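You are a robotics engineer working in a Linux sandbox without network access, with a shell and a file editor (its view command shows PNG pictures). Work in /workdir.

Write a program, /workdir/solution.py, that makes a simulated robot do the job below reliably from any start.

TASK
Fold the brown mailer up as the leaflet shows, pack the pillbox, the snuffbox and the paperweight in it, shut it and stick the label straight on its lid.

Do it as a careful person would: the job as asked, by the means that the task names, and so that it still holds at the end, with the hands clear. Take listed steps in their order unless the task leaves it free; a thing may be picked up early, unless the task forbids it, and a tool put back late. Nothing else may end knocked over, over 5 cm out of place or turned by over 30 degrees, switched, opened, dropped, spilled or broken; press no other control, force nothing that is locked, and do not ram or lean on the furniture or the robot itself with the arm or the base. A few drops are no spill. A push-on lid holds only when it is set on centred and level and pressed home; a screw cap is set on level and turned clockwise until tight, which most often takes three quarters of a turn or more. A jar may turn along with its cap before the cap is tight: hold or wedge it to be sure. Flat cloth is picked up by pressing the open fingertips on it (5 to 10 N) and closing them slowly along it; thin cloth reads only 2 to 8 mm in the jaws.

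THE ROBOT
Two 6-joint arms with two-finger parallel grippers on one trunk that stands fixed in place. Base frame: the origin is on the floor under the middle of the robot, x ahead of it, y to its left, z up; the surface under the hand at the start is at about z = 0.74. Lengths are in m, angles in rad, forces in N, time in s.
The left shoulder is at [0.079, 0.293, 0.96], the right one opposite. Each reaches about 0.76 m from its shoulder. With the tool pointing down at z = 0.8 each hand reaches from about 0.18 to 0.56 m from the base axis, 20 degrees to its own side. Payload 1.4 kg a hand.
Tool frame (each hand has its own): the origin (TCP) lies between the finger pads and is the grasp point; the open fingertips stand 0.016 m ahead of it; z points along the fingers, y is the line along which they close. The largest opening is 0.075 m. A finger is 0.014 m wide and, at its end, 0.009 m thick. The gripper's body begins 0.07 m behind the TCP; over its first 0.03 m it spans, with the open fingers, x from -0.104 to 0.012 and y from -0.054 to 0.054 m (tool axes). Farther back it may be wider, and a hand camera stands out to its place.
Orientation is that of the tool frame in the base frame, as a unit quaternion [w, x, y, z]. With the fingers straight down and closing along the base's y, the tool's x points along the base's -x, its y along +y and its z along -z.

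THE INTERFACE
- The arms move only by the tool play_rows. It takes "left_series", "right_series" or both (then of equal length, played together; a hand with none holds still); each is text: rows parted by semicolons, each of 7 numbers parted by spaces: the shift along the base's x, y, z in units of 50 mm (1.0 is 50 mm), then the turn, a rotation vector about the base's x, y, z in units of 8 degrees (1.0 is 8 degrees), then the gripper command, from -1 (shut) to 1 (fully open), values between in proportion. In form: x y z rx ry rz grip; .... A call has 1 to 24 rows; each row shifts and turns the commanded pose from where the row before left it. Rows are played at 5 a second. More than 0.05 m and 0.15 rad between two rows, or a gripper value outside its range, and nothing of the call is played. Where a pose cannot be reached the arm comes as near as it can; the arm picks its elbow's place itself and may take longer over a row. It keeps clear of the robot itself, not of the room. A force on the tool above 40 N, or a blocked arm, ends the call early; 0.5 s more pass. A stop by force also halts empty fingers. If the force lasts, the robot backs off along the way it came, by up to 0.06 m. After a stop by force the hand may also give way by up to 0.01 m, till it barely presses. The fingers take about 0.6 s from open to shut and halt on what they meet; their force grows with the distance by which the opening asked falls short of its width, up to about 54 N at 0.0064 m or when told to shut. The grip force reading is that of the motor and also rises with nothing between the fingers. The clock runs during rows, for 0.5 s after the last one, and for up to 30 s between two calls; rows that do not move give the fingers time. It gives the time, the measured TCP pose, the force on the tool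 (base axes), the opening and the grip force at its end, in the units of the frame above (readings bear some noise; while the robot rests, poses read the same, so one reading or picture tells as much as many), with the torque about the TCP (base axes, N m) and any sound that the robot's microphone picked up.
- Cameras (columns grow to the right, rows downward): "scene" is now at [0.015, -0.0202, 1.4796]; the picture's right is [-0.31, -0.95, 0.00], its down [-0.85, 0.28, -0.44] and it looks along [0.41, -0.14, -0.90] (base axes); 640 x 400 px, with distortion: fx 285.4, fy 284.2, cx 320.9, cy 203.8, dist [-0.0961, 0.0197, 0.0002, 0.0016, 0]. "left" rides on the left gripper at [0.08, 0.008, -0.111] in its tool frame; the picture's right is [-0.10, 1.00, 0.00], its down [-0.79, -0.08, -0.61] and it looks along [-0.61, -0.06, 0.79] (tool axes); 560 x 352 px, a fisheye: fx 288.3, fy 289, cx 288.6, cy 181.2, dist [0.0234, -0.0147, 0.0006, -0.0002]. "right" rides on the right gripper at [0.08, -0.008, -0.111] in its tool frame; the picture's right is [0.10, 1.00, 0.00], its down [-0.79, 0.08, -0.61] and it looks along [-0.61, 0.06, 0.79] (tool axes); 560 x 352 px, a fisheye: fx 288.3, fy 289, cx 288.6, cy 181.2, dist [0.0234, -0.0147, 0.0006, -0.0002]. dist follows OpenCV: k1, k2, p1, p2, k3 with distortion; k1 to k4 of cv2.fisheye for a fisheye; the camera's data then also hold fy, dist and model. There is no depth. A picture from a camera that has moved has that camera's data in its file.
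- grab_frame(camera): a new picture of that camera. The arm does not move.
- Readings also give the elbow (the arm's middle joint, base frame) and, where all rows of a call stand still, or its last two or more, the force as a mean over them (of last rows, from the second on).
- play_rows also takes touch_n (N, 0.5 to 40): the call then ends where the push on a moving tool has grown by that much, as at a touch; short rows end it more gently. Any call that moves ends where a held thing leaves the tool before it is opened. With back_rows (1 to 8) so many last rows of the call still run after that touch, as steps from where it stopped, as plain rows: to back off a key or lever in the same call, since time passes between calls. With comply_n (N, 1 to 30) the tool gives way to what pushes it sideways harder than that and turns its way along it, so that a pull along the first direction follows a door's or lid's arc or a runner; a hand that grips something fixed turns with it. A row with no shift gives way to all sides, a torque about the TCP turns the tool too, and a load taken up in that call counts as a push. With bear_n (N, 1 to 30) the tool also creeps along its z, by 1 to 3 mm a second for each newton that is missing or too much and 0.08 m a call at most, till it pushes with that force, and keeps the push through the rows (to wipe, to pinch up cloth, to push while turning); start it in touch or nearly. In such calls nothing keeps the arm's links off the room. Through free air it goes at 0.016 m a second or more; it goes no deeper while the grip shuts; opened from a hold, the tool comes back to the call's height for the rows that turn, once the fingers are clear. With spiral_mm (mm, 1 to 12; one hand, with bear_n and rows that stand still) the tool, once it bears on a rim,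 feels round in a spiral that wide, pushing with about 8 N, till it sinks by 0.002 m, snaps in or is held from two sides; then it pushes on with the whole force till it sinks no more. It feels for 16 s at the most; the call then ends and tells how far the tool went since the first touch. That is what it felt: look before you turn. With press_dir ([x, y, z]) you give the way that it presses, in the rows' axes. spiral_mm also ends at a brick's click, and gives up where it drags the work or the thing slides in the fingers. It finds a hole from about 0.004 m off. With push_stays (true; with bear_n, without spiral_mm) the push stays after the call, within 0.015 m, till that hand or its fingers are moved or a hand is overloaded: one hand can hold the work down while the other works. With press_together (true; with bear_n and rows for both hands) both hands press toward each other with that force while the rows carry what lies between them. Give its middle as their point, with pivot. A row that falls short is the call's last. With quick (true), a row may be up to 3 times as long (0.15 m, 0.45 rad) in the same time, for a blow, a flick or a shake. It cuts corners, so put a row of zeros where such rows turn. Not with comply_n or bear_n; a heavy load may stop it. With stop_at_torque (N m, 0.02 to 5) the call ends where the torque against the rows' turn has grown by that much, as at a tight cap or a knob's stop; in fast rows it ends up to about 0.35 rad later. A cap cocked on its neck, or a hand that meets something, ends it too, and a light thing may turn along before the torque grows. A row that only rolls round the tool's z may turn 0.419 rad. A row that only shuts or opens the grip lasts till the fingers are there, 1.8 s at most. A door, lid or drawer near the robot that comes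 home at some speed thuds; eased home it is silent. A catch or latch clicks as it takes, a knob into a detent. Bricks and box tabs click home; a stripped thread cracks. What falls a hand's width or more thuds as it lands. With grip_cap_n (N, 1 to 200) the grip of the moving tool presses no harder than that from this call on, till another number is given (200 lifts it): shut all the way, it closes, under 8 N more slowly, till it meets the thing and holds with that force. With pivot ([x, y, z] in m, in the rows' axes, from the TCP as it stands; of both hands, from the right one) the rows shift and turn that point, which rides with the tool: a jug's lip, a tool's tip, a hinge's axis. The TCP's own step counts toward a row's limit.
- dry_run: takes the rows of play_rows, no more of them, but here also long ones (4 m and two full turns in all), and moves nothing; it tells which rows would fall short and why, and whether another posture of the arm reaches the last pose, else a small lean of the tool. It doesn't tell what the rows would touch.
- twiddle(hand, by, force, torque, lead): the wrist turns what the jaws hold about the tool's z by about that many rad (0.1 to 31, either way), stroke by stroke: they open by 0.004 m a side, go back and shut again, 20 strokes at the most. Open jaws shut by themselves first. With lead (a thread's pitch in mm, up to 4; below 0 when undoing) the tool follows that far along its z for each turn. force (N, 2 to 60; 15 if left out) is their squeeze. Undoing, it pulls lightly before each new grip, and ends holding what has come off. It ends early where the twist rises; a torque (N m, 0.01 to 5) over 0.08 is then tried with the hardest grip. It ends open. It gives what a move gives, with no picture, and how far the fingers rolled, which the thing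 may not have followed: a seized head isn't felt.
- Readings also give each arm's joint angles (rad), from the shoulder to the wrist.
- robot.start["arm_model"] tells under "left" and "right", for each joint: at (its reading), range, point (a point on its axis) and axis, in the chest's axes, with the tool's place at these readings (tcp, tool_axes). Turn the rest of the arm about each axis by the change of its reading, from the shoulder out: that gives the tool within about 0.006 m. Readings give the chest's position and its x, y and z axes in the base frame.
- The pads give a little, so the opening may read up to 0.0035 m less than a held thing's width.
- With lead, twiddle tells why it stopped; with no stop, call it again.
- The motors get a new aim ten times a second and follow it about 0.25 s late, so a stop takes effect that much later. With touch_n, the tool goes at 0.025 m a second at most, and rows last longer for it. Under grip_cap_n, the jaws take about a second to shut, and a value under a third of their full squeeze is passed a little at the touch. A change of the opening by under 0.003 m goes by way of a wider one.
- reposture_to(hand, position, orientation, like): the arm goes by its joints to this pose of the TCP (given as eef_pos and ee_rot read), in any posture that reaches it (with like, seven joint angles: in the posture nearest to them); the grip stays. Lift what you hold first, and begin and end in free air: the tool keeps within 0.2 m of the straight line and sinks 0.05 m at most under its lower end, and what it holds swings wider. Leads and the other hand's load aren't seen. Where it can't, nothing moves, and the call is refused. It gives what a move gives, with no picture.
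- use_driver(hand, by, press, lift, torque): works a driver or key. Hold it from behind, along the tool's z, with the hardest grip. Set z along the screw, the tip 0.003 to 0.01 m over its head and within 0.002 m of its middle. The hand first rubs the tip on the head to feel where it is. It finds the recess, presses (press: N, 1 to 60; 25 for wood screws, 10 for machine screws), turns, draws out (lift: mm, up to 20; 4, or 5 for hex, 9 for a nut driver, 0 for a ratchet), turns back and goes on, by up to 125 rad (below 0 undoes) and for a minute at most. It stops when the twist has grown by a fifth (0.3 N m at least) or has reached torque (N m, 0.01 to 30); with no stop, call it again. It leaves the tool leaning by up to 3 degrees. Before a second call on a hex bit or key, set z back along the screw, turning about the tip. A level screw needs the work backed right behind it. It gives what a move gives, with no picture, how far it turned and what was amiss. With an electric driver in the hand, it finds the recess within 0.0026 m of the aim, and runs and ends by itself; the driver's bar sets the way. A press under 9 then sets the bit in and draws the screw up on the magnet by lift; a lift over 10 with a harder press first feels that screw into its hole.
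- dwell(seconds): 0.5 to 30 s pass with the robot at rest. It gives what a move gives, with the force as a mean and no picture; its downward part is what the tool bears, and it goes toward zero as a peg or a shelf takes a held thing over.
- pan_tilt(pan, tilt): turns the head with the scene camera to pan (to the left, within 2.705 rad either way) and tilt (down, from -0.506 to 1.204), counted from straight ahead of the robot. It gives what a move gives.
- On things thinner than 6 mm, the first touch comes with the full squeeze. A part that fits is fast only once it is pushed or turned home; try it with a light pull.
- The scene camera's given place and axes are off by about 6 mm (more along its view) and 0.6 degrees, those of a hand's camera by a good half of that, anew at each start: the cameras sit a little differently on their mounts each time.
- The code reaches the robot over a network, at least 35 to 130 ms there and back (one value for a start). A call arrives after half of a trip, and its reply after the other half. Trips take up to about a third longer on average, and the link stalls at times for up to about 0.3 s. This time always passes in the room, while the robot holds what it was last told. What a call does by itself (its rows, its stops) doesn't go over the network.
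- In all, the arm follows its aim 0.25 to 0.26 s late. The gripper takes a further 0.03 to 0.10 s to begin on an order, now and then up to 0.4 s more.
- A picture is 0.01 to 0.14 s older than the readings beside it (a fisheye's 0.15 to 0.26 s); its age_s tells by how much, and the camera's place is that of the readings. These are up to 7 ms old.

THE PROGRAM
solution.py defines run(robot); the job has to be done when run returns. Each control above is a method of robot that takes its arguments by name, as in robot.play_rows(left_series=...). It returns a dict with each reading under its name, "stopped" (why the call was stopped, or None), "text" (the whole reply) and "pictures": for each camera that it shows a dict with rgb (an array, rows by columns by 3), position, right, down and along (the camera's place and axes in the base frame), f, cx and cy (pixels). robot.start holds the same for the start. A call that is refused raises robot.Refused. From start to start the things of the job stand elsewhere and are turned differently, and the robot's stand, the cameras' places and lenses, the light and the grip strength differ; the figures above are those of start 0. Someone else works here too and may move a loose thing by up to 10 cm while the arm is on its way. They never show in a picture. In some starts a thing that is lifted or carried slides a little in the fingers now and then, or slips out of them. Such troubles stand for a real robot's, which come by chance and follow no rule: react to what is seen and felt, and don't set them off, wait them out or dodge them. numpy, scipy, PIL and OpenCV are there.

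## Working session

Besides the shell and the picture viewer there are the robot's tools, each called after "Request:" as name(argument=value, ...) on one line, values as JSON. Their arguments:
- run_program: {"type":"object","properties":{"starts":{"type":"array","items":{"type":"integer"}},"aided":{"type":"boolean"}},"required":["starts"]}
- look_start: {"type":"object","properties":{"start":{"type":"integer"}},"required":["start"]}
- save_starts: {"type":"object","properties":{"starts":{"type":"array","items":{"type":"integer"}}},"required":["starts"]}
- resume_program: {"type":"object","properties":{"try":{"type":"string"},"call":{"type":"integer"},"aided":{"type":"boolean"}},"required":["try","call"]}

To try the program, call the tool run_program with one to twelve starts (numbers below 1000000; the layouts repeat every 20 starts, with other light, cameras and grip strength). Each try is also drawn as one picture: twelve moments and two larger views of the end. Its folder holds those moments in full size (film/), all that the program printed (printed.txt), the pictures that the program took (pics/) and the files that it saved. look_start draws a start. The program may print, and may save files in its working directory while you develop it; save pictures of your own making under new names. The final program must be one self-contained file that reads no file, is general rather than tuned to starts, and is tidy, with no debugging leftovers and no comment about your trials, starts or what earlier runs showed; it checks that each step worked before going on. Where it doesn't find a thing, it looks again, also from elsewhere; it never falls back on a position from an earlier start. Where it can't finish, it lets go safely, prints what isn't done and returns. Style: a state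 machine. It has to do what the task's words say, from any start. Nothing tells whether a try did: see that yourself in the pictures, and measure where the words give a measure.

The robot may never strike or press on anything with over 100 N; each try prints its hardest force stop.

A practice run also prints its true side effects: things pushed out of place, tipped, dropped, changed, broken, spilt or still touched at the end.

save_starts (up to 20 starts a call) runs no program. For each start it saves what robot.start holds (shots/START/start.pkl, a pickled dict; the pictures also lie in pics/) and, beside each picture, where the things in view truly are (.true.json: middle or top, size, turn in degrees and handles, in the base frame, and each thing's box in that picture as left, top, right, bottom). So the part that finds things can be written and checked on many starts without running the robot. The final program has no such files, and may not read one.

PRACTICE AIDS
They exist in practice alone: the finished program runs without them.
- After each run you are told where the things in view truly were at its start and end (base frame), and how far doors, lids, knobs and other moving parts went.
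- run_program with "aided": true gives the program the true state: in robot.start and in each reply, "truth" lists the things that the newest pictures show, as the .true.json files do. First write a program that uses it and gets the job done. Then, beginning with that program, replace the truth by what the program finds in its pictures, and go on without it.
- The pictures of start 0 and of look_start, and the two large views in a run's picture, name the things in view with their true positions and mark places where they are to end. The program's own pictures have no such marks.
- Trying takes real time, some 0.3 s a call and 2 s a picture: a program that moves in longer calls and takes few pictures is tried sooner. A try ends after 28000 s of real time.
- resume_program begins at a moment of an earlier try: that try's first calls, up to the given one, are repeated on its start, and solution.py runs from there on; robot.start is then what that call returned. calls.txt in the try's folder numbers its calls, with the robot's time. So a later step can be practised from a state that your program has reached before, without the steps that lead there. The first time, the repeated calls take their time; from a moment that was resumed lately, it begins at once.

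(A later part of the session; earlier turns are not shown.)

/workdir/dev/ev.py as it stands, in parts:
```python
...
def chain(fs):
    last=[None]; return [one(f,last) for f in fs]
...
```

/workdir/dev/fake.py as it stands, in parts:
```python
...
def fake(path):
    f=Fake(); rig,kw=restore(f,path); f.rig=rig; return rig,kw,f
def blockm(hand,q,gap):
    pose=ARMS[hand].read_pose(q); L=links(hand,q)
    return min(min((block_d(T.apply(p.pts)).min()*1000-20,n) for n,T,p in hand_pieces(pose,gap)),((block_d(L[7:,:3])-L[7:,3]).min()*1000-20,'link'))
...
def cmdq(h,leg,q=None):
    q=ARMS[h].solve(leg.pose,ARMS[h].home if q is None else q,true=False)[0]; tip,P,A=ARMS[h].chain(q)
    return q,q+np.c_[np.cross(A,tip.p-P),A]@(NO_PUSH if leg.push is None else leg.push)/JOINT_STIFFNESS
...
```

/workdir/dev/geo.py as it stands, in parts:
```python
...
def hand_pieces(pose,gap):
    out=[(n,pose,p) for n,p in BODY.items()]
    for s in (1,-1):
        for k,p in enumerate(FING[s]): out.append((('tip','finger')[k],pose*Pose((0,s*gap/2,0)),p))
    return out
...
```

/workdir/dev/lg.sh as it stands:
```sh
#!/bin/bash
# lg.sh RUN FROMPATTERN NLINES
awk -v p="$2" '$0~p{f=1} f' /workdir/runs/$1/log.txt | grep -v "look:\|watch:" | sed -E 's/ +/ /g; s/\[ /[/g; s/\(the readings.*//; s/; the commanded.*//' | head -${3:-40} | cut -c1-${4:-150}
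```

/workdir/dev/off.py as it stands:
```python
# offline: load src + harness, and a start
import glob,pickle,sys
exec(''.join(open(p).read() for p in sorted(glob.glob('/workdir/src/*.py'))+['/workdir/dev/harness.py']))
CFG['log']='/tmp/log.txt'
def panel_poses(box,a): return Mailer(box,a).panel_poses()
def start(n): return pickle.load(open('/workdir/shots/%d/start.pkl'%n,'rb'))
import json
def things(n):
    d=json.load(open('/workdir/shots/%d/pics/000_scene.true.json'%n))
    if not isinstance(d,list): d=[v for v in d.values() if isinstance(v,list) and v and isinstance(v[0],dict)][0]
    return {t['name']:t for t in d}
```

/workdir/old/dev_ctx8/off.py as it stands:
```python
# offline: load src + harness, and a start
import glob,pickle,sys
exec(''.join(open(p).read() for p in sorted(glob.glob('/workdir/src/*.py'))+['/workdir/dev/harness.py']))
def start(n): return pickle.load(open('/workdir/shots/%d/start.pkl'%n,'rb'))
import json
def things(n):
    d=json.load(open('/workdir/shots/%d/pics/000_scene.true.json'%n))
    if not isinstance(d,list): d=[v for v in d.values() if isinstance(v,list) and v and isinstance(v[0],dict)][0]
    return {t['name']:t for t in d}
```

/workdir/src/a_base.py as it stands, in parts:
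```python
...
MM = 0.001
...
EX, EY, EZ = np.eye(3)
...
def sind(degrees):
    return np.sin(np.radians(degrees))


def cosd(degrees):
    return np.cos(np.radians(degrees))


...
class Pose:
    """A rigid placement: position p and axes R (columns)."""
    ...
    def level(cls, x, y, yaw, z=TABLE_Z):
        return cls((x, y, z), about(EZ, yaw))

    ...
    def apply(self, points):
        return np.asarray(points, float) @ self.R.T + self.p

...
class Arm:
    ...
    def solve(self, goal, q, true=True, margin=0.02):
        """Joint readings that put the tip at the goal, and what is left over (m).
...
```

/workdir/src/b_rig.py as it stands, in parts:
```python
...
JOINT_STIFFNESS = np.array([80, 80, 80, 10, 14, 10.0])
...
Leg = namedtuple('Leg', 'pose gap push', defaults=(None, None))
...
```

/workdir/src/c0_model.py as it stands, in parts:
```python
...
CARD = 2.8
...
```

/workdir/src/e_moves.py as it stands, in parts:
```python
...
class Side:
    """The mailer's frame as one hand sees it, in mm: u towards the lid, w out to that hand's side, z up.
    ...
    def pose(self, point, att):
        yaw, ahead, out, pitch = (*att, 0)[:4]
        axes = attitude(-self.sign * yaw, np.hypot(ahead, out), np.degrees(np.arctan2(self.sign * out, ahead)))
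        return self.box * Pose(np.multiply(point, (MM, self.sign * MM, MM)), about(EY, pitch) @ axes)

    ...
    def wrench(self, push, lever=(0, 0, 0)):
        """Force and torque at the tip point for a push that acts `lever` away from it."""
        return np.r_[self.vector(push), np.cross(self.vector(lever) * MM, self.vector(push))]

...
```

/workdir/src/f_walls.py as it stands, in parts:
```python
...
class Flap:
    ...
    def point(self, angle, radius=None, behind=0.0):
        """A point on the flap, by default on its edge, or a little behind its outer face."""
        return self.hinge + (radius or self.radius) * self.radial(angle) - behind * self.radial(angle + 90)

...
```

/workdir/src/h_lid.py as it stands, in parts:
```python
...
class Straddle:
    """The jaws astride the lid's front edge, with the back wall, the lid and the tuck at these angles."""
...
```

```bash
cd /workdir; cat > dev/w1.py <<'EOF'
exec(open('/workdir/dev/fake.py').read())
def sleg(side,lid,tuck,behind,ahead,push,lean,yaw=90):
    S=Straddle(side,91,lid,tuck)
    rear,front=S.edge.point(S.lid,-behind,CARD/2),S.edge.point(S.tuck,ahead,CARD/2)
    u,_,z=rear-front; gap,pitch=np.hypot(u,z),min(np.degrees(np.arctan2(-z,u)),10)
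    lever=gap/2*(sind(pitch)*EZ-cosd(pitch)*EX)
    return Leg(side.pose(front-lever,(yaw,0,lean,pitch)),gap*MM,side.wrench((push[0],0,push[1]))),pitch
def marg(h,box,lean,tuck=134):
    side=Side(box,h); q=None; out=[]
    for lid,t,push in ((0,50,(0,0)),(6,tuck,(1.5,-7)),(30,tuck,(-2,-5)),(50,tuck,(-1,-5)),(63,tuck,(0,-5)),(69,tuck,(0,-5)),(76,62,(0,-5)),(90,-10,(0,-10))):
        leg,p=sleg(side,lid,t,27,30,push,lean)
        q,miss=ARMS[h].solve(leg.pose,ARMS[h].home if q is None else q,true=False)
        tip,P,A=ARMS[h].chain(q); c=q+np.c_[np.cross(A,tip.p-P),A]@leg.push/JOINT_STIFFNESS
        lim=ARMS[h].limits; mm=np.minimum(c-lim[:,0],lim[:,1]-c); b=blockm(h,c,leg.gap)
        tab=min(T.apply(p_.v)[:,2].min() for n,T,p_ in hand_pieces(leg.pose,leg.gap))*1000-740
        out.append('%3dj%d/%3d%s'%(np.degrees(mm.min()),mm.argmin()+1,min(b[0],99),b[1][0])+('!' if miss>1e-3 else ' '))
    return ' '.join(out)
if __name__=='__main__':
  print(np.degrees(ARMS['right'].limits))
  for box in ((0.398,0.037,-2),(0.389,0.03,2),(0.382,0.005,2),(0.42,0,0),(0.42,-0.04,0),(0.40,0,15),(0.415,0,30),(0.39,0,30),(0.42,0,15)):
    for lean in (42,30,20):
        print(box,lean,marg('right',Pose.level(*box),lean))
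EOF
python3 dev/w1.py
```

```text
[[-148.  173.]
 [ -88.  118.]
 [   2.  175.]
 [ -88.   88.]
 [   2.  178.]
 [-118.  118.]]
(0.398, 0.037, -2) 42  31j4/ 99f   44j4/ 99l   60j3/ 99b   40j3/ 65b   32j3/ 42b   30j3/ 33l   44j3/ 72b   58j5/ 99f 
(0.398, 0.037, -2) 30   9j4/ 99l   28j4/ 99l   62j4/ 99b   49j3/ 68b   40j3/ 46b   37j3/ 34l   54j3/ 74b   59j4/ 99f 
(0.398, 0.037, -2) 20   1j4/ 99l!  12j4/ 99l   50j4/ 99b   59j3/ 75b   49j3/ 46m   46j3/ 32l   64j3/ 78b   48j4/ 99f 
(0.389, 0.03, 2) 42  27j4/ 99f   41j4/ 99l   59j3/ 99b   37j3/ 57b   29j3/ 33b   26j3/ 25b   41j3/ 63b   56j5/ 98f 
(0.389, 0.03, 2) 30   8j4/ 99l   27j4/ 99l   61j4/ 99b   46j3/ 57b   35j3/ 35b   32j3/ 27b   50j3/ 63b   58j4/ 99f 
(0.389, 0.03, 2) 20   1j4/ 99l!  13j4/ 99l   51j4/ 99b   54j3/ 62b   43j3/ 38l   40j3/ 24l   59j3/ 65b   48j4/ 99f 
(0.382, 0.005, 2) 42  28j4/ 99f   42j4/ 99l   54j3/ 99b   32j3/ 53b   23j3/ 26b   20j3/ 18b   36j3/ 56b   53j3/ 91f 
(0.382, 0.005, 2) 30  13j4/ 99f   29j4/ 99b   63j4/ 99b   40j3/ 50b   29j3/ 27b   26j3/ 20b   44j3/ 56b   60j4/ 96f 
(0.382, 0.005, 2) 20   1j4/ 99l   18j4/ 99b   53j4/ 99b   48j3/ 54b   37j3/ 33b   34j3/ 17l   53j3/ 58b   50j4/ 99f 
(0.42, 0, 0) 42  21j4/ 99l   37j4/ 99l   60j5/ 99b   38j3/ 86b   29j3/ 55l   26j3/ 33l   42j3/ 93b   54j5/ 99f 
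(0.42, 0, 0) 30   1j4/ 99l   23j4/ 99l   60j4/ 99b   45j3/ 88b   35j3/ 65b   31j3/ 44l   51j3/ 94b   56j4/ 99f 
(0.42, 0, 0) 20   1j4/ 99l!   8j4/ 99l   50j4/ 99b   53j3/ 93b   42j3/ 64l   38j3/ 47l   59j3/ 97b   46j4/ 99f 
(0.42, -0.04, 0) 42  20j4/ 99l   35j4/ 99l   57j3/ 99b   33j3/ 86b   22j3/ 57l   20j3/ 35l   37j3/ 93b   52j5/ 99f 
(0.42, -0.04, 0) 30   5j4/ 99l   24j4/ 99l   60j4/ 99b   39j3/ 87b   27j3/ 64b   24j3/ 45l   44j3/ 93b   56j4/ 99f 
(0.42, -0.04, 0) 20   1j4/ 99l   14j4/ 99l   52j4/ 99b   46j3/ 92b   34j3/ 65l   30j3/ 48l   51j3/ 97b   48j4/ 99f 
(0.4, 0, 15) 42   1j4/ 99l   21j4/ 99l   48j6/ 99b   38j3/ 73b   26j3/ 49b   22j3/ 41b   43j3/ 80b   49j6/ 99f 
(0.4, 0, 15) 30   1j4/ 99l   12j4/ 99l   51j6/ 99b   41j3/ 66b   28j3/ 43b   24j3/ 35b   47j3/ 72b   49j4/ 99b 
(0.4, 0, 15) 20   1j4/ 99l!   4j4/ 99l   49j4/ 99b   46j3/ 63b   32j3/ 42b   28j3/ 35b   52j3/ 68b   43j4/ 99b 
(0.415, 0, 30) 42   1j4/ 99l!   3j4/ 99l!  26j6/ 99b   26j6/ 99b   26j6/ 78l   27j6/ 62l   25j6/ 99b   25j6/ 99b 
(0.415, 0, 30) 30   1j4/ 99l!   3j4/ 99l!  32j6/ 99b   32j6/ 89b   32j6/ 67b   27j3/ 57l   32j6/ 94b   31j6/ 99b 
(0.415, 0, 30) 20   1j4/ 99l!   3j4/ 99l!  36j6/ 99b   37j6/ 79b   32j3/ 58b   27j3/ 50l   37j6/ 84b   34j4/ 99b 
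(0.39, 0, 30) 42   1j4/ 99l!   4j4/ 99l   28j6/ 99b   29j6/ 80b   29j6/ 58b   25j3/ 50l   28j6/ 83b   27j6/ 99b 
(0.39, 0, 30) 30   1j4/ 99b!   4j4/ 99l   34j6/ 99b   34j6/ 64b   27j3/ 43b   22j3/ 35b   35j6/ 70b   33j6/ 99b 
(0.39, 0, 30) 20   1j4/ 99b!   4j4/ 99b   38j6/ 99b   39j6/ 54b   28j3/ 34b   23j3/ 27b   39j6/ 60b   38j4/ 99b 
(0.42, 0, 15) 42   1j4/ 99l   14j4/ 99l   46j6/ 99b   42j3/ 93b   30j3/ 67l   26j3/ 42l   48j3/ 99b   47j6/ 99f 
(0.42, 0, 15) 30   1j4/ 99l!   3j4/ 99l   49j6/ 99b   45j3/ 85b   31j3/ 62b   27j3/ 44l   51j6/ 92b   46j4/ 99b 
(0.42, 0, 15) 20   1j4/ 99l!   3j4/ 99l   47j4/ 99b   49j3/ 83b   35j3/ 61b   31j3/ 49l   55j6/ 88b   40j4/ 99b 
```

```bash
cd /workdir; sed -n 20,68p dev/geo.py; cat > dev/w2.py <<'EOF'
__name__='x'
exec(open('/workdir/dev/w1.py').read())
h='right'
for box,tuck,lids in (((0.398,0.037,-2),137,(56,63,69)),((0.389,0.03,2),134,(63,69)),((0.391,0.005,2),128,(69,)),((0.382,0.005,2),134,(56,63))):
    side=Side(Pose.level(*box),h)
    for lid in lids:
        leg,p=sleg(side,lid,tuck,27,30,(0,-5),42); q,c=cmdq(h,leg); tip,P,A=ARMS[h].chain(c)
        print(box,lid,'pitch %d'%p,np.degrees(c).round(),'elbow',(P[2]*1000).round(),'j4',(P[3]*1000).round(),'j5',(P[4]*1000).round(),'j6',(P[5]*1000).round(),'cam',(tip.apply((.08,0,-.127))*1000).round())
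EOF
python3 dev/w2.py; sed -n 465,472p runs/089_start72/calls.txt | cut -c1-250; grep -h "robot's body" runs/08[4-9]*/log.txt | wc -l
```

```text
def hand_pieces(pose,gap):
    out=[(n,pose,p) for n,p in BODY.items()]
    for s in (1,-1):
        for k,p in enumerate(FING[s]): out.append((('tip','finger')[k],pose*Pose((0,s*gap/2,0)),p))
    return out
def links(hand,q):
    _,P,A=ARMS[hand].chain(q); out=[]
    for a,b,r in ((1,2,.042),(2,3,.038),(3,4,.038),(4,5,.035)):
        for t in np.linspace(0,1,7 if a<3 else 3): out.append(np.r_[P[a]+(P[b]-P[a])*t,r])
    d=A[4]*np.sign(A[4]@(P[4]-P[5]))
    out+=[np.r_[P[4]+d*t,0.036] for t in (0.025,0.05)]
    return np.array(out)
def _grid(o):
    c=(o[:,:2]*1000).astype(np.float32); lo,hi=c.min(0),c.max(0)
    G=[(u,v) for u in np.arange(lo[0]+3,hi[0],7) for v in np.arange(lo[1]+3,hi[1],7) if cv2.pointPolygonTest(c,(float(u),float(v)),False)>0]
    for a,b in zip(c,np.roll(c,1,0)): G+=list(a+(b-a)*np.linspace(0,1,int(np.linalg.norm(b-a)/4)+1,endpoint=False)[:,None])
    return np.c_[G,[1.4]*len(G)]*MM
GRID={n:_grid(p.outline) for n,p in PANELS.items()}
class Scene:
    def __init__(s,box,angles):
        s.box,s.angles=box,angles; s.poses=panel_poses(box,angles)
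        s.pts=np.vstack([s.poses[n].apply(g) for n,g in GRID.items()]); s.own=np.concatenate([[n]*len(g) for n,g in GRID.items()])
        s.up=s.pts[:,2]>TABLE_Z+0.004
def block_d(P): return np.maximum(P[:,0]-0.15,P[:,2]-0.84)
def clear(hand,pose,gap,scene,touch=(),q=None,other=None):
    "dict of clearances in mm; touch = panels the tips may touch"
    out={}
    q,miss=ARMS[hand].solve(pose,ARMS[hand].home if q is None else q,true=False)
    lim=ARMS[hand].limits; out['reach']=(-miss*1000-5 if miss>1e-3 else np.degrees(np.minimum(q-lim[:,0],lim[:,1]-q).min()),'j%d'%(np.minimum(q-lim[:,0],lim[:,1]-q).argmin()+1))
    pcs=hand_pieces(pose,gap); L=links(hand,q)
    P,own=scene.pts[scene.up],scene.own[scene.up]; free=~np.isin(own,list(touch)); best=(99,'')
    for n,T,p in pcs:
        sel=free if n=='tip' else slice(None)
        if len(P[sel]):
            d=p.sdf(T.local(P[sel]))*1000-1.4
            if n=='finger': d=d+np.where(free,0,4)
            i=d.argmin(); best=min(best,(d[i],n+'/'+own[sel][i]))
    if len(P):
        d=(np.linalg.norm(P[::3,None]-L[:,:3],axis=2)-L[:,3]).min()*1000; best=min(best,(d,'link'))
    out['card']=best
    out['table']=min(((T.apply(p.v)[:,2].min()-TABLE_Z)*1000,n) for n,T,p in pcs if n not in('tip','finger'))
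    out['block']=min(min((block_d(T.apply(p.pts)).min()*1000-12,n) for n,T,p in pcs),((block_d(L[7:,:3])-L[7:,3]).min()*1000-12,'link'))
    if other is not None:
        oh,opose,ogap,oq=other; opcs=hand_pieces(opose,ogap); OL=links(oh,oq); OP=np.vstack([T.apply(p.pts) for n,T,p in opcs]); MP=np.vstack([T.apply(p.pts) for n,T,p in pcs])
        b=min((p.sdf(T.local(OP)).min()*1000,n) for n,T,p in pcs)
        b=min(b,((np.linalg.norm(L[:,None,:3]-OL[:,:3],axis=2)-L[:,None,3]-OL[:,3]).min()*1000,'links'))
        b=min(b,((np.linalg.norm(OP[::2,None]-L[:,:3],axis=2)-L[:,3]).min()*1000,'link'),((np.linalg.norm(MP[::2,None]-OL[:,:3],axis=2)-OL[:,3]).min()*1000,'olink'))
        out['other']=(b[0]-15,b[1])
    return out,q
(0.398, 0.037, -2) 56 pitch -42 [ 50.  24. 139. -32.  89. -53.] elbow [ 142. -201. 1201.] j4 [ 223. -103.  982.] j5 [275. -41. 962.] j6 [275. -40. 909.] cam [ 330. -129.  840.]
(0.398, 0.037, -2) 63 pitch -49 [ 53.  29. 143. -44.  94. -57.] elbow [ 150. -181. 1190.] j4 [ 206. -107.  956.] j5 [256. -41. 942.] j6 [260. -40. 889.] cam [ 324. -128.  827.]
(0.398, 0.037, -2) 69 pitch -55 [ 55.  35. 145. -56.  98. -60.] elbow [ 159. -160. 1176.] j4 [ 193. -110.  931.] j5 [242. -42. 922.] j6 [249. -39. 870.] cam [ 321. -127.  816.]
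(0.389, 0.03, 2) 63 pitch -47 [ 51.  26. 146. -43.  88. -58.] elbow [ 147. -194. 1196.] j4 [ 205. -122.  962.] j5 [257. -58. 946.] j6 [258. -56. 893.] cam [ 325. -139.  827.]
(0.389, 0.03, 2) 69 pitch -53 [ 53.  32. 148. -56.  92. -61.] elbow [ 158. -172. 1183.] j4 [ 192. -126.  937.] j5 [242. -60. 927.] j6 [247. -56. 874.] cam [ 322. -139.  816.]
(0.391, 0.005, 2) 69 pitch -49 [ 48.  28. 152. -52.  87. -61.] elbow [ 156. -192. 1193.] j4 [ 196. -146.  948.] j5 [251. -85. 935.] j6 [252. -80. 882.] cam [ 322. -163.  818.]
(0.382, 0.005, 2) 56 pitch -40 [ 46.  18. 147. -32.  81. -57.] elbow [ 131. -227. 1211.] j4 [ 214. -140.  989.] j5 [271. -82. 967.] j6 [266. -79. 914.] cam [ 323. -163.  841.]
(0.382, 0.005, 2) 63 pitch -47 [ 49.  24. 152. -46.  86. -59.] elbow [ 143. -206. 1202.] j4 [ 196. -145.  963.] j5 [250. -84. 947.] j6 [250. -80. 894.] cam [ 317. -164.  828.]
465 867.5 s play_rows
466 869.0 s play_rows
467 869.8 s reposture_to
468 870.5 s reposture_to
469 871.5 s play_rows
470 872.3 s play_rows
471 873.0 s play_rows
472 875.9 s play_rows
44
```

View /workdir/runs/089_start72/film.png

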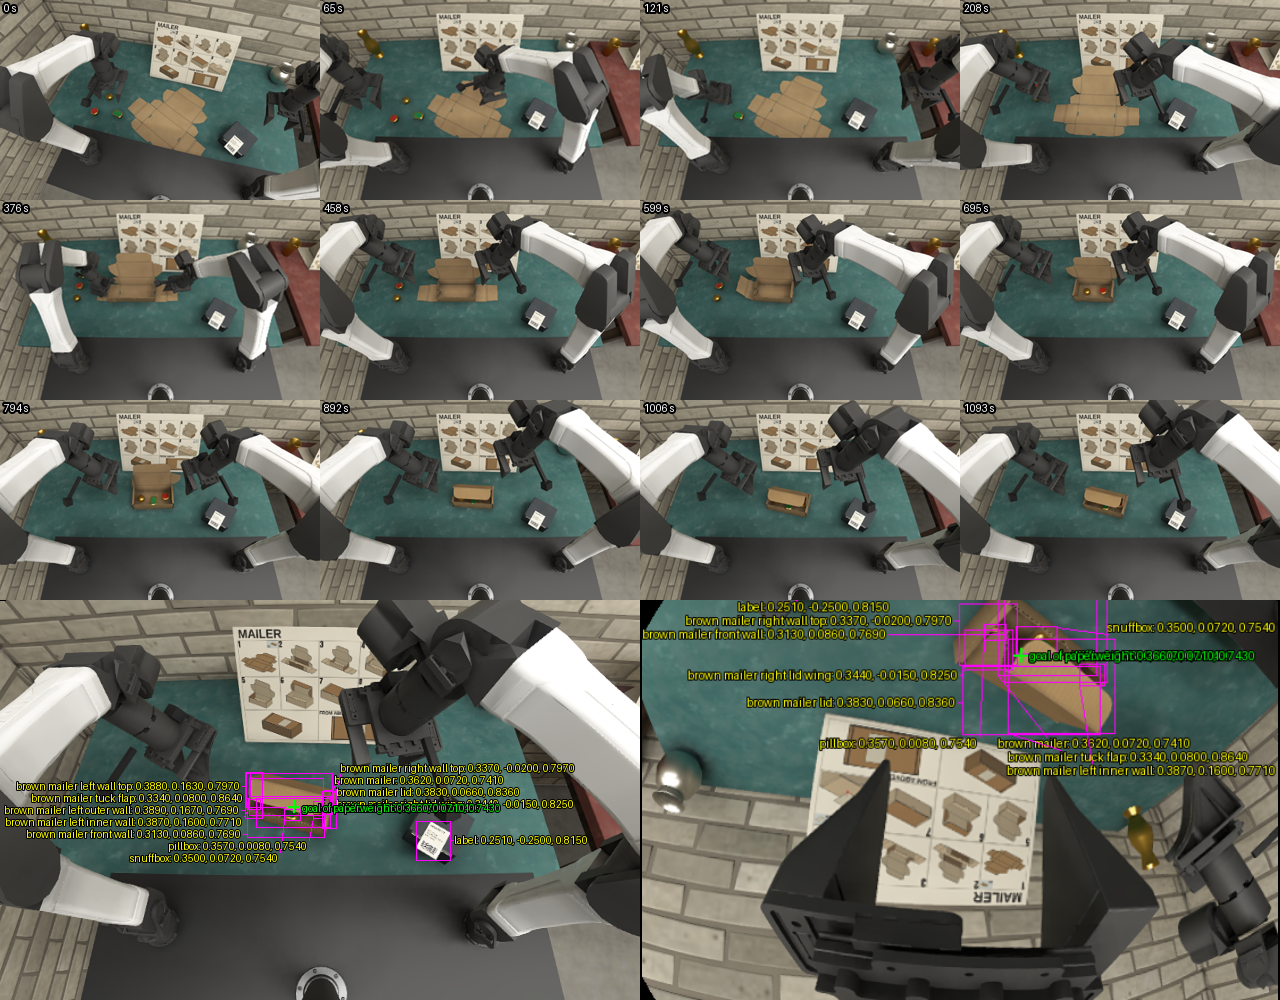

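```bash
cd /workdir; echo "### 67"; dev/lg.sh 089_start67 "== turn_box" 40 200 | sed -E 's/LFe.*Lw/Lw/; s/Lo=.*Rw/Rw/; s/Ro=[^|]*//; s/right hand out of reach, approached as far as the arm can//'; cat src/j_label.py
```

```text
### 67
== turn_box from call 462 t=970 real=1591: F=84 B=91 lid=83 tuck=94 Lw=89 Rw=89 | (404.9 7.0 28.5)
 471 take_label:3 l[-11 176 220] d[1 -1 0] g74 | F=84 B=91 lid=83 tuck=94 Lw=89 Rw=89 | (404.9 7.0 28.5)
 472 look_at_label:3 r[-181 308 133] d[-4 -2 -13] g74 | F=84 B=91 lid=83 tuck=94 Lw=89 Rw=89 | (404.9 7.0 28.5)
 MOVED pillbox 63 mm [0.438, -0.046, 0.754] 34.0 0 call 474
 LABEL label (400.3 -360.4 -7.0) err [11. -9.] 0
 477 take_label:3 r[-200 290 89] d[-4 3 -12] g26 | F=84 B=91 lid=83 tuck=94 Lw=89 Rw=89 | (404.9 7.0 28.4)
 478 take_label:4 r[-204 289 92] d[-4 2 -13] g0 | F=84 B=91 lid=83 tuck=94 Lw=89 Rw=89 | (404.9 7.0 28.4)
 479 take_label:5 r[-204 289 92] d[-4 2 -13] g0 | F=84 B=91 lid=83 tuck=94 Lw=89 Rw=89 | (404.9 7.0 28.4)
 480 take_label:6 r[-190 297 177] d[-5 3 -12] g0 | F=84 B=91 lid=83 tuck=94 Lw=89 Rw=89 | (404.9 7.0 28.4)
 481 take_label:11 r[-22 25 141] d[-6 1 -13] g0 | F=84 B=91 lid=83 tuck=94 Lw=89 Rw=89 | (405.0 7.0 28.5)
== take_label from call 470 t=994 real=1614: F=84 B=91 lid=83 tuck=94 Lw=89 Rw=89 | (405.0 7.0 28.5)
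 SLIP None Hold(roll=-90, slant=-30, pitch=55)
== stick_label from call 481 t=994 real=1618: F=84 B=91 lid=83 tuck=94 Lw=89 Rw=89 | (405.0 7.0 28.5)
 484 take_label:3 l[-11 175 220] d[1 -1 0] g74 | F=84 B=91 lid=83 tuck=94 Lw=89 Rw=89 | (405.0 7.0 28.5)
 485 look_at_label:3 r[-182 306 134] d[-3 1 -14] g74 | F=84 B=91 lid=83 tuck=94 Lw=89 Rw=89 | (404.9 7.0 28.4)
 LABEL label (400.0 -360.4 -7.0) err [11. -9.] 0
 490 take_label:3 r[-200 290 88] d[-5 3 -11] g26 | F=84 B=91 lid=83 tuck=94 Lw=89 Rw=89 | (404.9 7.0 28.4)
 491 take_label:4 r[-204 287 92] d[-4 3 -12] g0 | F=84 B=91 lid=83 tuck=94 Lw=89 Rw=89 | (404.9 7.0 28.4)
 492 take_label:5 r[-205 287 92] d[-4 3 -12] g0 | F=84 B=91 lid=83 tuck=94 Lw=89 Rw=89 | (404.9 7.0 28.4)
 493 take_label:6 r[-190 297 177] d[-5 3 -12] g0 | F=84 B=91 lid=83 tuck=94 Lw=89 Rw=89 | (404.9 7.0 28.4)
 494 take_label:11 r[-23 24 141] d[-5 2 -14] g0 | F=84 B=91 lid=83 tuck=94 Lw=89 Rw=89 | (404.9 7.0 28.4)
== take_label from call 483 t=1018 real=1645: F=84 B=91 lid=83 tuck=94 Lw=89 Rw=89 | (404.9 7.0 28.4)
 SLIP None Hold(roll=-90, slant=-30, pitch=55)
== stick_label from call 494 t=1018 real=1648: F=84 B=91 lid=83 tuck=94 Lw=89 Rw=89 | (404.9 7.0 28.4)
 497 take_label:3 l[-11 175 220] d[1 0 0] g74 | F=84 B=91 lid=83 tuck=94 Lw=89 Rw=89 | (404.9 7.0 28.4)
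 498 look_at_label:3 r[-181 307 133] d[-4 -1 -13] g75 | F=84 B=91 lid=83 tuck=94 Lw=89 Rw=89 | (404.9 7.0 28.4)
 LABEL label (400.2 -360.5 -6.9) err [11. -9.] 0
 503 take_label:3 r[-199 292 89] d[-5 1 -12] g26 | F=84 B=91 lid=83 tuck=94 Lw=89 Rw=89 | (404.9 7.0 28.4)
 504 take_label:4 r[-204 287 91] d[-4 4 -12] g0 | F=84 B=91 lid=83 tuck=94 Lw=89 Rw=89 | (404.9 7.0 28.4)
 505 take_label:5 r[-204 287 91] d[-4 4 -12] g0 | F=84 B=91 lid=83 tuck=94 Lw=89 Rw=89 | (404.9 7.0 28.4)
 506 take_label:6 r[-189 298 176] d[-6 2 -11] g0 | F=84 B=91 lid=83 tuck=94 Lw=89 Rw=89 | (404.9 7.0 28.4)
 507 take_label:11 r[-22 25 142] d[-6 1 -14] g0 | F=84 B=91 lid=83 tuck=94 Lw=89 Rw=89 | (405.0 7.0 28.5)
== take_label from call 496 t=1042 real=1674: F=84 B=91 lid=83 tuck=94 Lw=89 Rw=89 | (405.0 7.0 28.5)
 SLIP None Hold(roll=-90, slant=-30, pitch=55)
== stick_label from call 507 t=1042 real=1678: F=84 B=91 lid=83 tuck=94 Lw=89 Rw=89 | (405.0 7.0 28.5)
 510 take_label:3 l[-11 175 220] d[1 0 0] g74 | F=84 B=91 lid=83 tuck=94 Lw=89 Rw=89 | (405.0 7.0 28.5)
 511 look_at_label:3 r[-181 307 133] d[-4 0 -13] g74 | F=84 B=91 lid=83 tuck=94 Lw=89 Rw=89 | (404.9 7.0 28.4)
 LABEL label (400.2 -360.5 -7.0) err [11. -10.] 0
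 516 take_label:3 r[-199 292 89] d[-5 2 -12] g26 | F=84 B=91 lid=83 tuck=94 Lw=89 Rw=89 | (404.9 7.0 28.4)
 517 take_label:4 r[-204 286 91] d[-5 4 -11] g0 | F=84 B=91 lid=83 tuck=94 Lw=89 Rw=89 | (404.9 7.0 28.4)


# ---------------------------------------------------------------- the label

LABEL_DEPTH, OVERHANG = 8, 24
LABEL_PLACE = np.array([2, -26, LID_HEIGHT + CARD / 2])
LAY_PITCH, OVER_LID = 55, (8, 70)
LAY = [(24.5, 50), (24.5, 41), (18, 30), (14, 20), (12.3, 13), (11.5, 8.5)]

Hold = namedtuple('Hold', 'roll slant pitch')


def label_pose(place, hold, along, up):
    """The tip pose for the right hand with the near end of a label between its jaws; `along` counts from that end."""
    axes = about(EY, -hold.pitch) @ attitude(hold.roll, hold.slant, 90)
    return place * Pose(np.array([along - LABEL_LENGTH / 2, 0, up]) * MM, axes)


def label_place(box):
    return box * Pose(LABEL_PLACE * MM)


def scoop(label, hold):
    """Legs that bring the lower finger under the label's free end, and lift that end while the jaws shut."""
    finger, jaws = np.array([sind(hold.pitch), -cosd(hold.pitch)]), np.array([cosd(hold.pitch), sind(hold.pitch)])
    wide, bend = max(20, (7 - LABEL_DEPTH * finger[1]) / jaws[1]), 0.66 * (90 - hold.pitch)
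    touch = LABEL_DEPTH * finger
    tips = [((-5, 30), wide + 6), ((-5, touch[1] - 4), wide + 6), (touch - (0, 4), wide + 6)]
    tips += [(touch + OVERHANG * np.array([1 - cosd(bend * share), sind(bend * share)]), wide * (1 - share)) for share in (0, 0.5, 1)]
    return [Leg(label_pose(label, hold, *(tip + gap / 2 * jaws)), gap * MM) for tip, gap in tips]


def label_in_hand(tip, hold):
    """Where a label that is held so should be; it droops a little."""
    end = tip * label_pose(Pose(), hold, LABEL_LENGTH / 2, 0).inverse() * Pose(R=about(EY, 93 - hold.pitch))
    return end * Pose((LABEL_LENGTH / 2 - LABEL_DEPTH) * MM * EX)


def approach_label(rig, legs):
    rows = rig.swing('right', legs[0].pose.shifted(0.03 * EZ), legs[0].gap)
    return rows + rig.line('right', legs[:3], 0.04, after=rows[-1])


def choose_hold(rig, label, box):
    """The flattest way to hold the label that leaves room, both on the feeder and over the lid."""
    arm, holds = rig.arms['right'], []
    for roll in (-90, 90):
        for slant in range(-30, 31, 15):
            laying = Hold(roll, slant, LAY_PITCH)
            laid = min(arm.room(label_pose(label_place(box), laying, *key)) for key in (LAY[-1], (-25, 14), OVER_LID))
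            for pitch in (55, 45, 35, 25, 15):
                hold = laying._replace(pitch=pitch)
                poses = [leg.pose for leg in scoop(label, hold)[1:3]] + [label_pose(label, hold, 25, 90)]
                room = min(laid, 0.016, *map(arm.room, poses))
                if room > -0.002:
                    holds.append((room - 0.00008 * abs(slant) - 0.0005 * (LAY_PITCH - pitch) - 0.002 * (roll > 0), hold))
    for _, hold in sorted(holds, reverse=True):
        if rig.in_reach('right', approach_label(rig, scoop(label, hold))):
            return hold
    raise Failure('could not reach the label')


def take_label(rig, label, hold):
    """Pinch the label's free end and peel it off the feeder."""
    legs = scoop(label, hold)
    rig.play({'right': approach_label(rig, legs)})
    rig.move('right', legs[3:], 0.008)
    rig.grip('right', 0)
    rig.move('right', [label_pose(label, hold, *key) for key in ((17, 27), (25, 55), (25, 90))], 0.04)


def label_spot(along, aside=0):
    """A point over the label's place, in the left side's terms."""
    return LABEL_PLACE + (along - LABEL_LENGTH / 2, aside, 1)


def lay_label(rig, box, hold, slip):
    """Set the label's far end on the lid, lay the rest down, pin it with the other hand and draw the jaws off it."""
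    place, left, att = label_place(box) * slip.inverse(), Side(box, 'left'), (75, 20, 36)

    def leg(along, up, gap=0):
        return Leg(label_pose(place, hold, along, up), gap * MM)

    rig.move('right', [leg(*key) for key in LAY], 0.03)
    hold_down(rig, left, label_spot(66), att, 8, 0, 50)
    rig.move('left', [left.leg(label_spot(64) + 9 * EZ, att), left.leg(label_spot(47) + 10 * EZ, att), left.leg(label_spot(47), att, -10 * EZ)], 0.05)
    rig.move('right', [leg(12.5, 11.5, 8)], 0.01)
    rig.grip('right', 0.008)
    rig.move('right', [leg(-12, 11.5, 8)], 0.02)
    rig.move('right', [leg(-25, 14, 8), leg(-25, 50, 8)], 0.04)
    rig.play({'left': let_up(rig, 'left', 0.04 * EZ)})


def press_label(rig, box):
    """Dab the whole label down, from the part that sticks towards its ends."""
    left, att, legs = Side(box, 'left'), tilted(20, 12), []
    for gap, stops in ((3, (42, 30, 18, 6, 56, 69)), (29, (69, 56, 43, 30, 18, 6))):
        for along in stops:
            over = left.leg(label_spot(along) + 9 * EZ, att, gap=gap)
            legs += [over, left.leg(label_spot(along), att, -8 * EZ), over]
    rows = rig.swing('left', legs[0].pose.shifted(0.04 * EZ), legs[0].gap)
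    rig.play({'left': rows + rig.line('left', legs + [legs[-1].pose.shifted(0.06 * EZ)], 0.04, after=rows[-1])})
```

```bash
cd /workdir; echo "### 79"; dev/lg.sh 089_start79 "== find_label" 30 220; cat src/i_things.py
```

```text
### 79
== find_label from call 57 t=80 real=133: | (318.0 -81.9 8.9)
 60 look_at_label:3 r[-44 318 118] d[2 3 2] g74 | | (318.0 -82.0 8.9)
 LABEL label (339.3 -409.5 10.7) err [13. -3.] 0
HOLDS -90 55 9* 3* -7* -12* -11 -26 -46 
HOLDS -90 45 23* 11* 3* 7* 5* -14* -29 
HOLDS -90 35 27* 23* 21* 25* 22* 1* -12*
HOLDS -90 25 33* 41* 38* 42* 38* 19* 6*
HOLDS -90 15 39* 69* 63* 60* 58* 41* 30*
HOLDS 90 55 -104 -76 -52 -35 -37 -42 -19 
HOLDS 90 45 -96 -70 -44 -21 -21 -27 -10*
HOLDS 90 35 -86 -62 -38 -14* -4* -10* 0*
HOLDS 90 25 -74 -52 -30 -8* 14* 8* 15*
HOLDS 90 15 -61 -40 -20 -1* 24* 31* 35*
 108 park:1 l[-11 494 230] d[2 0 0] g75 r[-137 295 233] d[-1 0 -3] g74 | | (318.0 -81.9 8.9)
 THINGS pillbox (294.4 264.0 36.1) err [8. -4.] -54 paperweight (360.9 275.7 123.4) err [8. -4.] 80 snuffbox (518.7 173.0 175.7) err [10. -3.] 2
 110 look_closely:3 l[61 357 68] d[-2 0 -2] g75 | | (318.0 -81.9 8.8)
 CLOSE paperweight (359.3 275.4 87.2) err [6. -5.] 44 Grasp(yaw=0, lean=30, width=0.038)
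 113 pick:4 l[91 352 6] d[0 -1 0] g64 | | (318.0 -81.9 8.8)
 114 pick:5 l[92 353 5] d[0 -1 1] g36 | | (318.0 -81.9 8.8)
 MOVED paperweight 33 mm [0.348, 0.28, 0.785] 43.0 1 call 115
 115 pick:6 l[87 353 39] d[5 -1 3] g36 | | (318.0 -81.9 8.8)
 MOVED paperweight 119 mm [0.458, 0.327, 0.783] 28.0 1 call 116
 116 carry:2 l[203 383 37] d[6 -1 4] g36 | | (318.0 -81.9 8.8)
 MOVED paperweight 31 mm [0.462, 0.328, 0.752] 28.0 0 call 117
 117 carry:4 l[207 384 6] d[2 -2 0] g36 | | (318.0 -81.9 8.8)
 118 carry:5 l[207 384 6] d[2 -1 0] g43 | | (318.0 -81.9 8.8)
 119 carry:6 l[209 383 41] d[0 -1 0] g43 | | (318.0 -81.9 8.8)
 120 shift_thing:5 l[191 391 77] d[-1 -1 0] g43 | | (318.0 -81.9 8.8)
== clear_table from call 107 t=113 real=200: | (318.0 -81.9 8.8)
 121 park:1 l[-10 495 231] d[0 0 -1] g43 r[-137 295 233] d[0 0 -3] g74 | | (318.0 -81.9 8.9)


# ---------------------------------------------------------- things to pack

Thing = namedtuple('Thing', 'width length u lean')
THINGS = {'pillbox': Thing(40, 40, 8, 35), 'paperweight': Thing(38, 38, 8, 35), 'snuffbox': Thing(34, 50, -12, 29)}
SLOTS, SLOT_ROOM = (-43, 43, 0), 47
GRASP_HEIGHT, SPARE_OPENING = 11 * MM, 26 * MM

Grasp = namedtuple('Grasp', 'yaw lean width')


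def inside(spot, box):
    u, v, _ = box.local(spot) / MM
    return abs(u) < 42 and abs(v) < 82


def in_the_way(spot, middle):
    """Whether a thing stands where the left hand works on a mailer that lies at this y."""
    return spot[1] - middle < (0.375 if spot[0] < 0.37 else 0.305)


def grasp_pose(spot, grasp):
    """The tip pose that has a thing standing on this spot between the left hand's pads."""
    return Pose(spot + GRASP_HEIGHT * EZ, attitude(grasp.yaw, grasp.lean, grasp.yaw + 180)) * Pose((0, 0, 6 * MM))


def clearance(pose, gap, spots):
    """How far the hand stays from things standing on these spots."""
    points = pose.apply(np.vstack([finger_hull(gap), HAND_HULL]))
    return min((np.maximum(np.linalg.norm((points - spot)[:, :2], axis=1) - 0.028, points[:, 2] - spot[2] - 0.026).min() for spot in spots), default=1.0)


def grasp_room(rig, spot, grasp, others):
    pose = grasp_pose(spot, grasp)
    poses, gap = [pose, pose.shifted(0.036 * EZ)], grasp.width + SPARE_OPENING
    room = min(rig.room('left', poses), 1.5 * clearance(pose, gap, others), 4 * hand_distances(poses, gap, rig.card).min() - 0.016, 0.022)
    return room - 0.00003 * abs(grasp.yaw + 15) - 0.00004 * abs(grasp.lean - 30)


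def choose_grasp(rig, name, spot, others, packing):
    """The most roomy grasp of a thing, or None. For packing, it has to suit the thing's place in the box."""
    thing = THINGS[name]
    if thing.width == thing.length:
        ways = [(yaw, thing.width) for yaw in range(-105, 61, 15)]
    else:
        ways = [(wrap(spot.yaw + 90 * k), thing.width if k % 2 else thing.length) for k in range(4) if k % 2 or not packing]
    grasps = [Grasp(yaw, lean, width * MM) for yaw, width in ways for lean in ([thing.lean] if packing else [30, 15, 0, -15, 38, 45])]
    room, grasp = max((grasp_room(rig, spot.p, grasp, others) - 0.2 * (grasp.width - thing.width * MM), grasp) for grasp in grasps)
    return grasp if room > (0.008 if packing else -0.015) else None


def choose_aside(rig, name, grasp, middle, others):
    """Where to set a thing down so that it is out of the way and stands as packing needs it."""
    thing, best = THINGS[name], (-np.inf, None)
    yaws = (-15, -50, -90, 20) if thing.width == thing.length else (-15, -40, 10) if grasp.width < 0.04 else (-90, -70, 60)
    for rank, (y, x) in enumerate((y, x) for y in (0.325, 0.395) for x in (0.47, 0.395, 0.545, 0.43, 0.51)):
        spot = np.array([x, middle + y, TABLE_Z])
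        for yaw in yaws if all(np.linalg.norm(spot - other) > 0.068 for other in others) else ():
            room = grasp_room(rig, spot, grasp._replace(yaw=yaw), others) - 0.001 * rank
            if room > best[0]:
                best = room, grasp_pose(spot, grasp._replace(yaw=yaw))
    return best[1]


def pick(rig, spot, grasp):
    """Grasp a thing from just above it and lift it a little. Tells whether it is in the hand."""
    pose = grasp_pose(spot, grasp)
    above = Leg(pose.shifted(0.035 * EZ), min(grasp.width + SPARE_OPENING, OPENING))
    if rig.move('left', [above, pose], 0.07):
        rig.grip('left', 0)
        if holds(rig, grasp) and rig.move('left', [pose.shifted(0.036 * EZ)], 0.06, carrying=True) and holds(rig, grasp):
            return True
    rig.grip('left', above.gap)
    rig.move('left', [above])
    return False


def holds(rig, grasp):
    return abs(rig.opening('left') + 0.0015 - grasp.width) < 0.004


def carry(rig, grasp, way):
    """Carry the held thing along the way, let it go at the end and draw the hand up. Tells whether it got there."""
    if not (rig.move('left', way[:-1], 0.12, carrying=True) and holds(rig, grasp)):
        return False
    rig.move('left', way[-1:], 0.05, carrying=True)
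    rig.grip('left', grasp.width + 0.006)
    rig.move('left', way[-2:-1])
    return True


def slot_room(v, taken):
    return min((abs(v - other) for other in taken), default=np.inf)


def way_into_box(box, u, v, grasp):
    """Poses beside the box, over a place on its floor and at that place."""
    grasp = grasp._replace(yaw=box.yaw)
    goal = grasp_pose(box.apply(np.array([u, v, CARD]) * MM), grasp)
    return [grasp_pose(box.apply((-0.02, 0.17, 0.072)), grasp), goal.shifted(box.R @ (-0.004, 0, 0.069)), goal]


def widen_slot(rig, box, slot, taken):
    """Put the shut fingertips between the things in the box and open them, to make room for one more."""
    grasp = Grasp(0, 35, 0)
    entry = max(range(-60, 61, 2), key=lambda v: min(slot_room(v, taken), 36) - 0.2 * abs(v - slot))
    way, (beside, above, goal) = (way_into_box(box, 4, v, grasp) for v in (entry, slot))
    rows = rig.swing('left', beside.shifted(0.03 * EZ), 0)
    rig.play({'left': rows + rig.line('left', way[1:2], 0.12, after=rows[-1])})
    if rig.move('left', way[2:], 0.05):
        rig.play({'left': rig.line('left', [Leg(goal, (56 - abs(slot) / 4) * MM)], 0.03, least=8)})
    rig.move('left', [Leg(None, 0.02), above, beside.shifted(0.03 * EZ)], 0.12)


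def pack(rig, name, grasp, box, slot):
    """Carry the held thing over the left wall to its place in the box."""
    way = way_into_box(box, THINGS[name].u, slot, grasp)
    carry(rig, grasp, way)
    rig.move('left', [way[0].shifted(0.03 * EZ)], 0.15)
```

```bash
cd /workdir; dev/lg.sh 089_start79 "== clear_table" 60 200 | sed -n '2,34p' | cut -c1-170; grep -h HOLDS runs/089_start72/log.txt
```

```text
 121 park:1 l[-10 495 231] d[0 0 -1] g43 r[-137 295 233] d[0 0 -3] g74 | | (318.0 -81.9 8.9)
 THINGS pillbox (294.3 263.9 31.1) err [8. -4.] -59 paperweight (468.6 324.8 131.0) err [7. -3.] -76 snuffbox (518.8 172.8 175.7) err [10. -3.] 2
 123 look_closely:3 l[12 381 68] d[-1 1 -1] g74 | | (318.0 -81.9 8.8)
 CLOSE pillbox (292.8 264.5 123.4) err [7. -4.] 32 Grasp(yaw=-60, lean=30, width=0.04)
 126 pick:4 l[22 349 7] d[0 0 -1] g65 | | (318.0 -81.9 8.8)
 127 pick:5 l[22 349 5] d[1 0 1] g38 | | (318.0 -81.9 8.8)
 MOVED pillbox 35 mm [0.284, 0.268, 0.786] -89.0 1 call 128
 128 pick:6 l[21 350 41] d[1 0 1] g38 | | (318.0 -81.9 8.8)
 MOVED pillbox 120 mm [0.388, 0.328, 0.783] -43.0 0 call 129
 129 carry:2 l[134 395 41] d[0 -1 1] g38 | | (318.0 -81.9 8.8)
 MOVED pillbox 32 mm [0.39, 0.328, 0.751] -42.0 1 call 130
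 130 carry:4 l[136 395 9] d[-2 -1 -3] g38 | | (318.0 -81.9 8.8)
 131 carry:5 l[136 395 9] d[-2 -1 -3] g46 | | (318.0 -81.9 8.8)
 132 carry:6 l[134 396 41] d[0 -1 1] g46 | | (318.0 -81.9 8.8)
 133 shift_thing:5 l[117 402 76] d[-1 0 0] g46 | | (318.0 -81.9 8.8)
== clear_table from call 120 t=134 real=236: | (318.0 -81.9 8.8)
 134 park:1 l[-9 494 231] d[0 0 -1] g46 r[-138 295 233] d[0 0 -3] g74 | | (318.0 -81.9 8.9)
 THINGS pillbox (397.7 325.4 44.3) err [8. -3.] 86 paperweight (468.9 324.8 126.5) err [7. -3.] -81 snuffbox (518.7 172.9 175.1) err [10. -3.] 2
 136 look_closely:3 l[239 256 68] d[-1 1 -1] g75 | | (318.1 -81.9 8.8)
 CLOSE snuffbox None Grasp(yaw=-94.92696307823167, lean=30, width=0.034)
 139 shift_thing:5 l[242 278 100] d[1 -2 1] g75 | | (318.0 -81.9 8.8)
== clear_table from call 133 t=144 real=252: | (318.0 -81.9 8.8)
 140 park:1 l[-8 494 230] d[-1 0 0] g75 r[-138 295 233] d[0 0 -3] g74 | | (318.0 -81.9 8.9)
 THINGS pillbox (397.7 325.5 48.5) err [8. -3.] -89 paperweight (468.9 324.8 126.6) err [7. -3.] -81 snuffbox (518.5 173.0 175.8) err [10. -3.] 2
 142 look_closely:3 l[239 255 68] d[-2 2 -1] g75 | | (318.1 -81.9 8.8)
 CLOSE snuffbox None Grasp(yaw=-94.1852240710814, lean=30, width=0.034)
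 145 shift_thing:5 l[242 277 100] d[-1 -1 1] g75 | | (318.0 -81.9 8.8)
== clear_table from call 139 t=154 real=269: | (318.0 -81.9 8.8)
 146 park:1 l[-9 493 231] d[0 1 -1] g75 r[-138 295 233] d[0 0 -3] g74 | | (318.0 -81.9 8.9)
 THINGS pillbox (397.6 325.8 61.9) err [8. -2.] -76 paperweight (468.9 324.8 128.8) err [7. -3.] -79 snuffbox (518.4 173.2 173.9) err [9. -3.] 0
 148 look_closely:3 l[237 254 68] d[0 3 -1] g75 | | (318.1 -81.9 8.8)
 CLOSE snuffbox None Grasp(yaw=-96.09841752269756, lean=30, width=0.034)
 151 shift_thing:5 l[242 276 99] d[1 0 2] g75 | | (318.0 -81.9 8.8)
HOLDS -90 55  -69   -69   -67   -78   -98  -123  -148 
HOLDS -90 45  -74   -57   -52   -64   -85  -110  -134 
HOLDS -90 35  -50   -44   -36   -50   -74   -97  -119 
HOLDS -90 25  -44   -29   -19   -38   -61   -82  -103 
HOLDS -90 15  -46   -27    -4   -25   -45   -66   -85 
HOLDS 90 55  -50   -41   -33   -28   -25   -12     9*
HOLDS 90 45  -41   -26   -19   -15   -11    -4    13*
HOLDS 90 35  -37    -9    -4     0     3     2    19*
HOLDS 90 25  -25    -6     9    14    17    14*   30*
HOLDS 90 15  -12    -5    21    28*   29*   34*   34*
```

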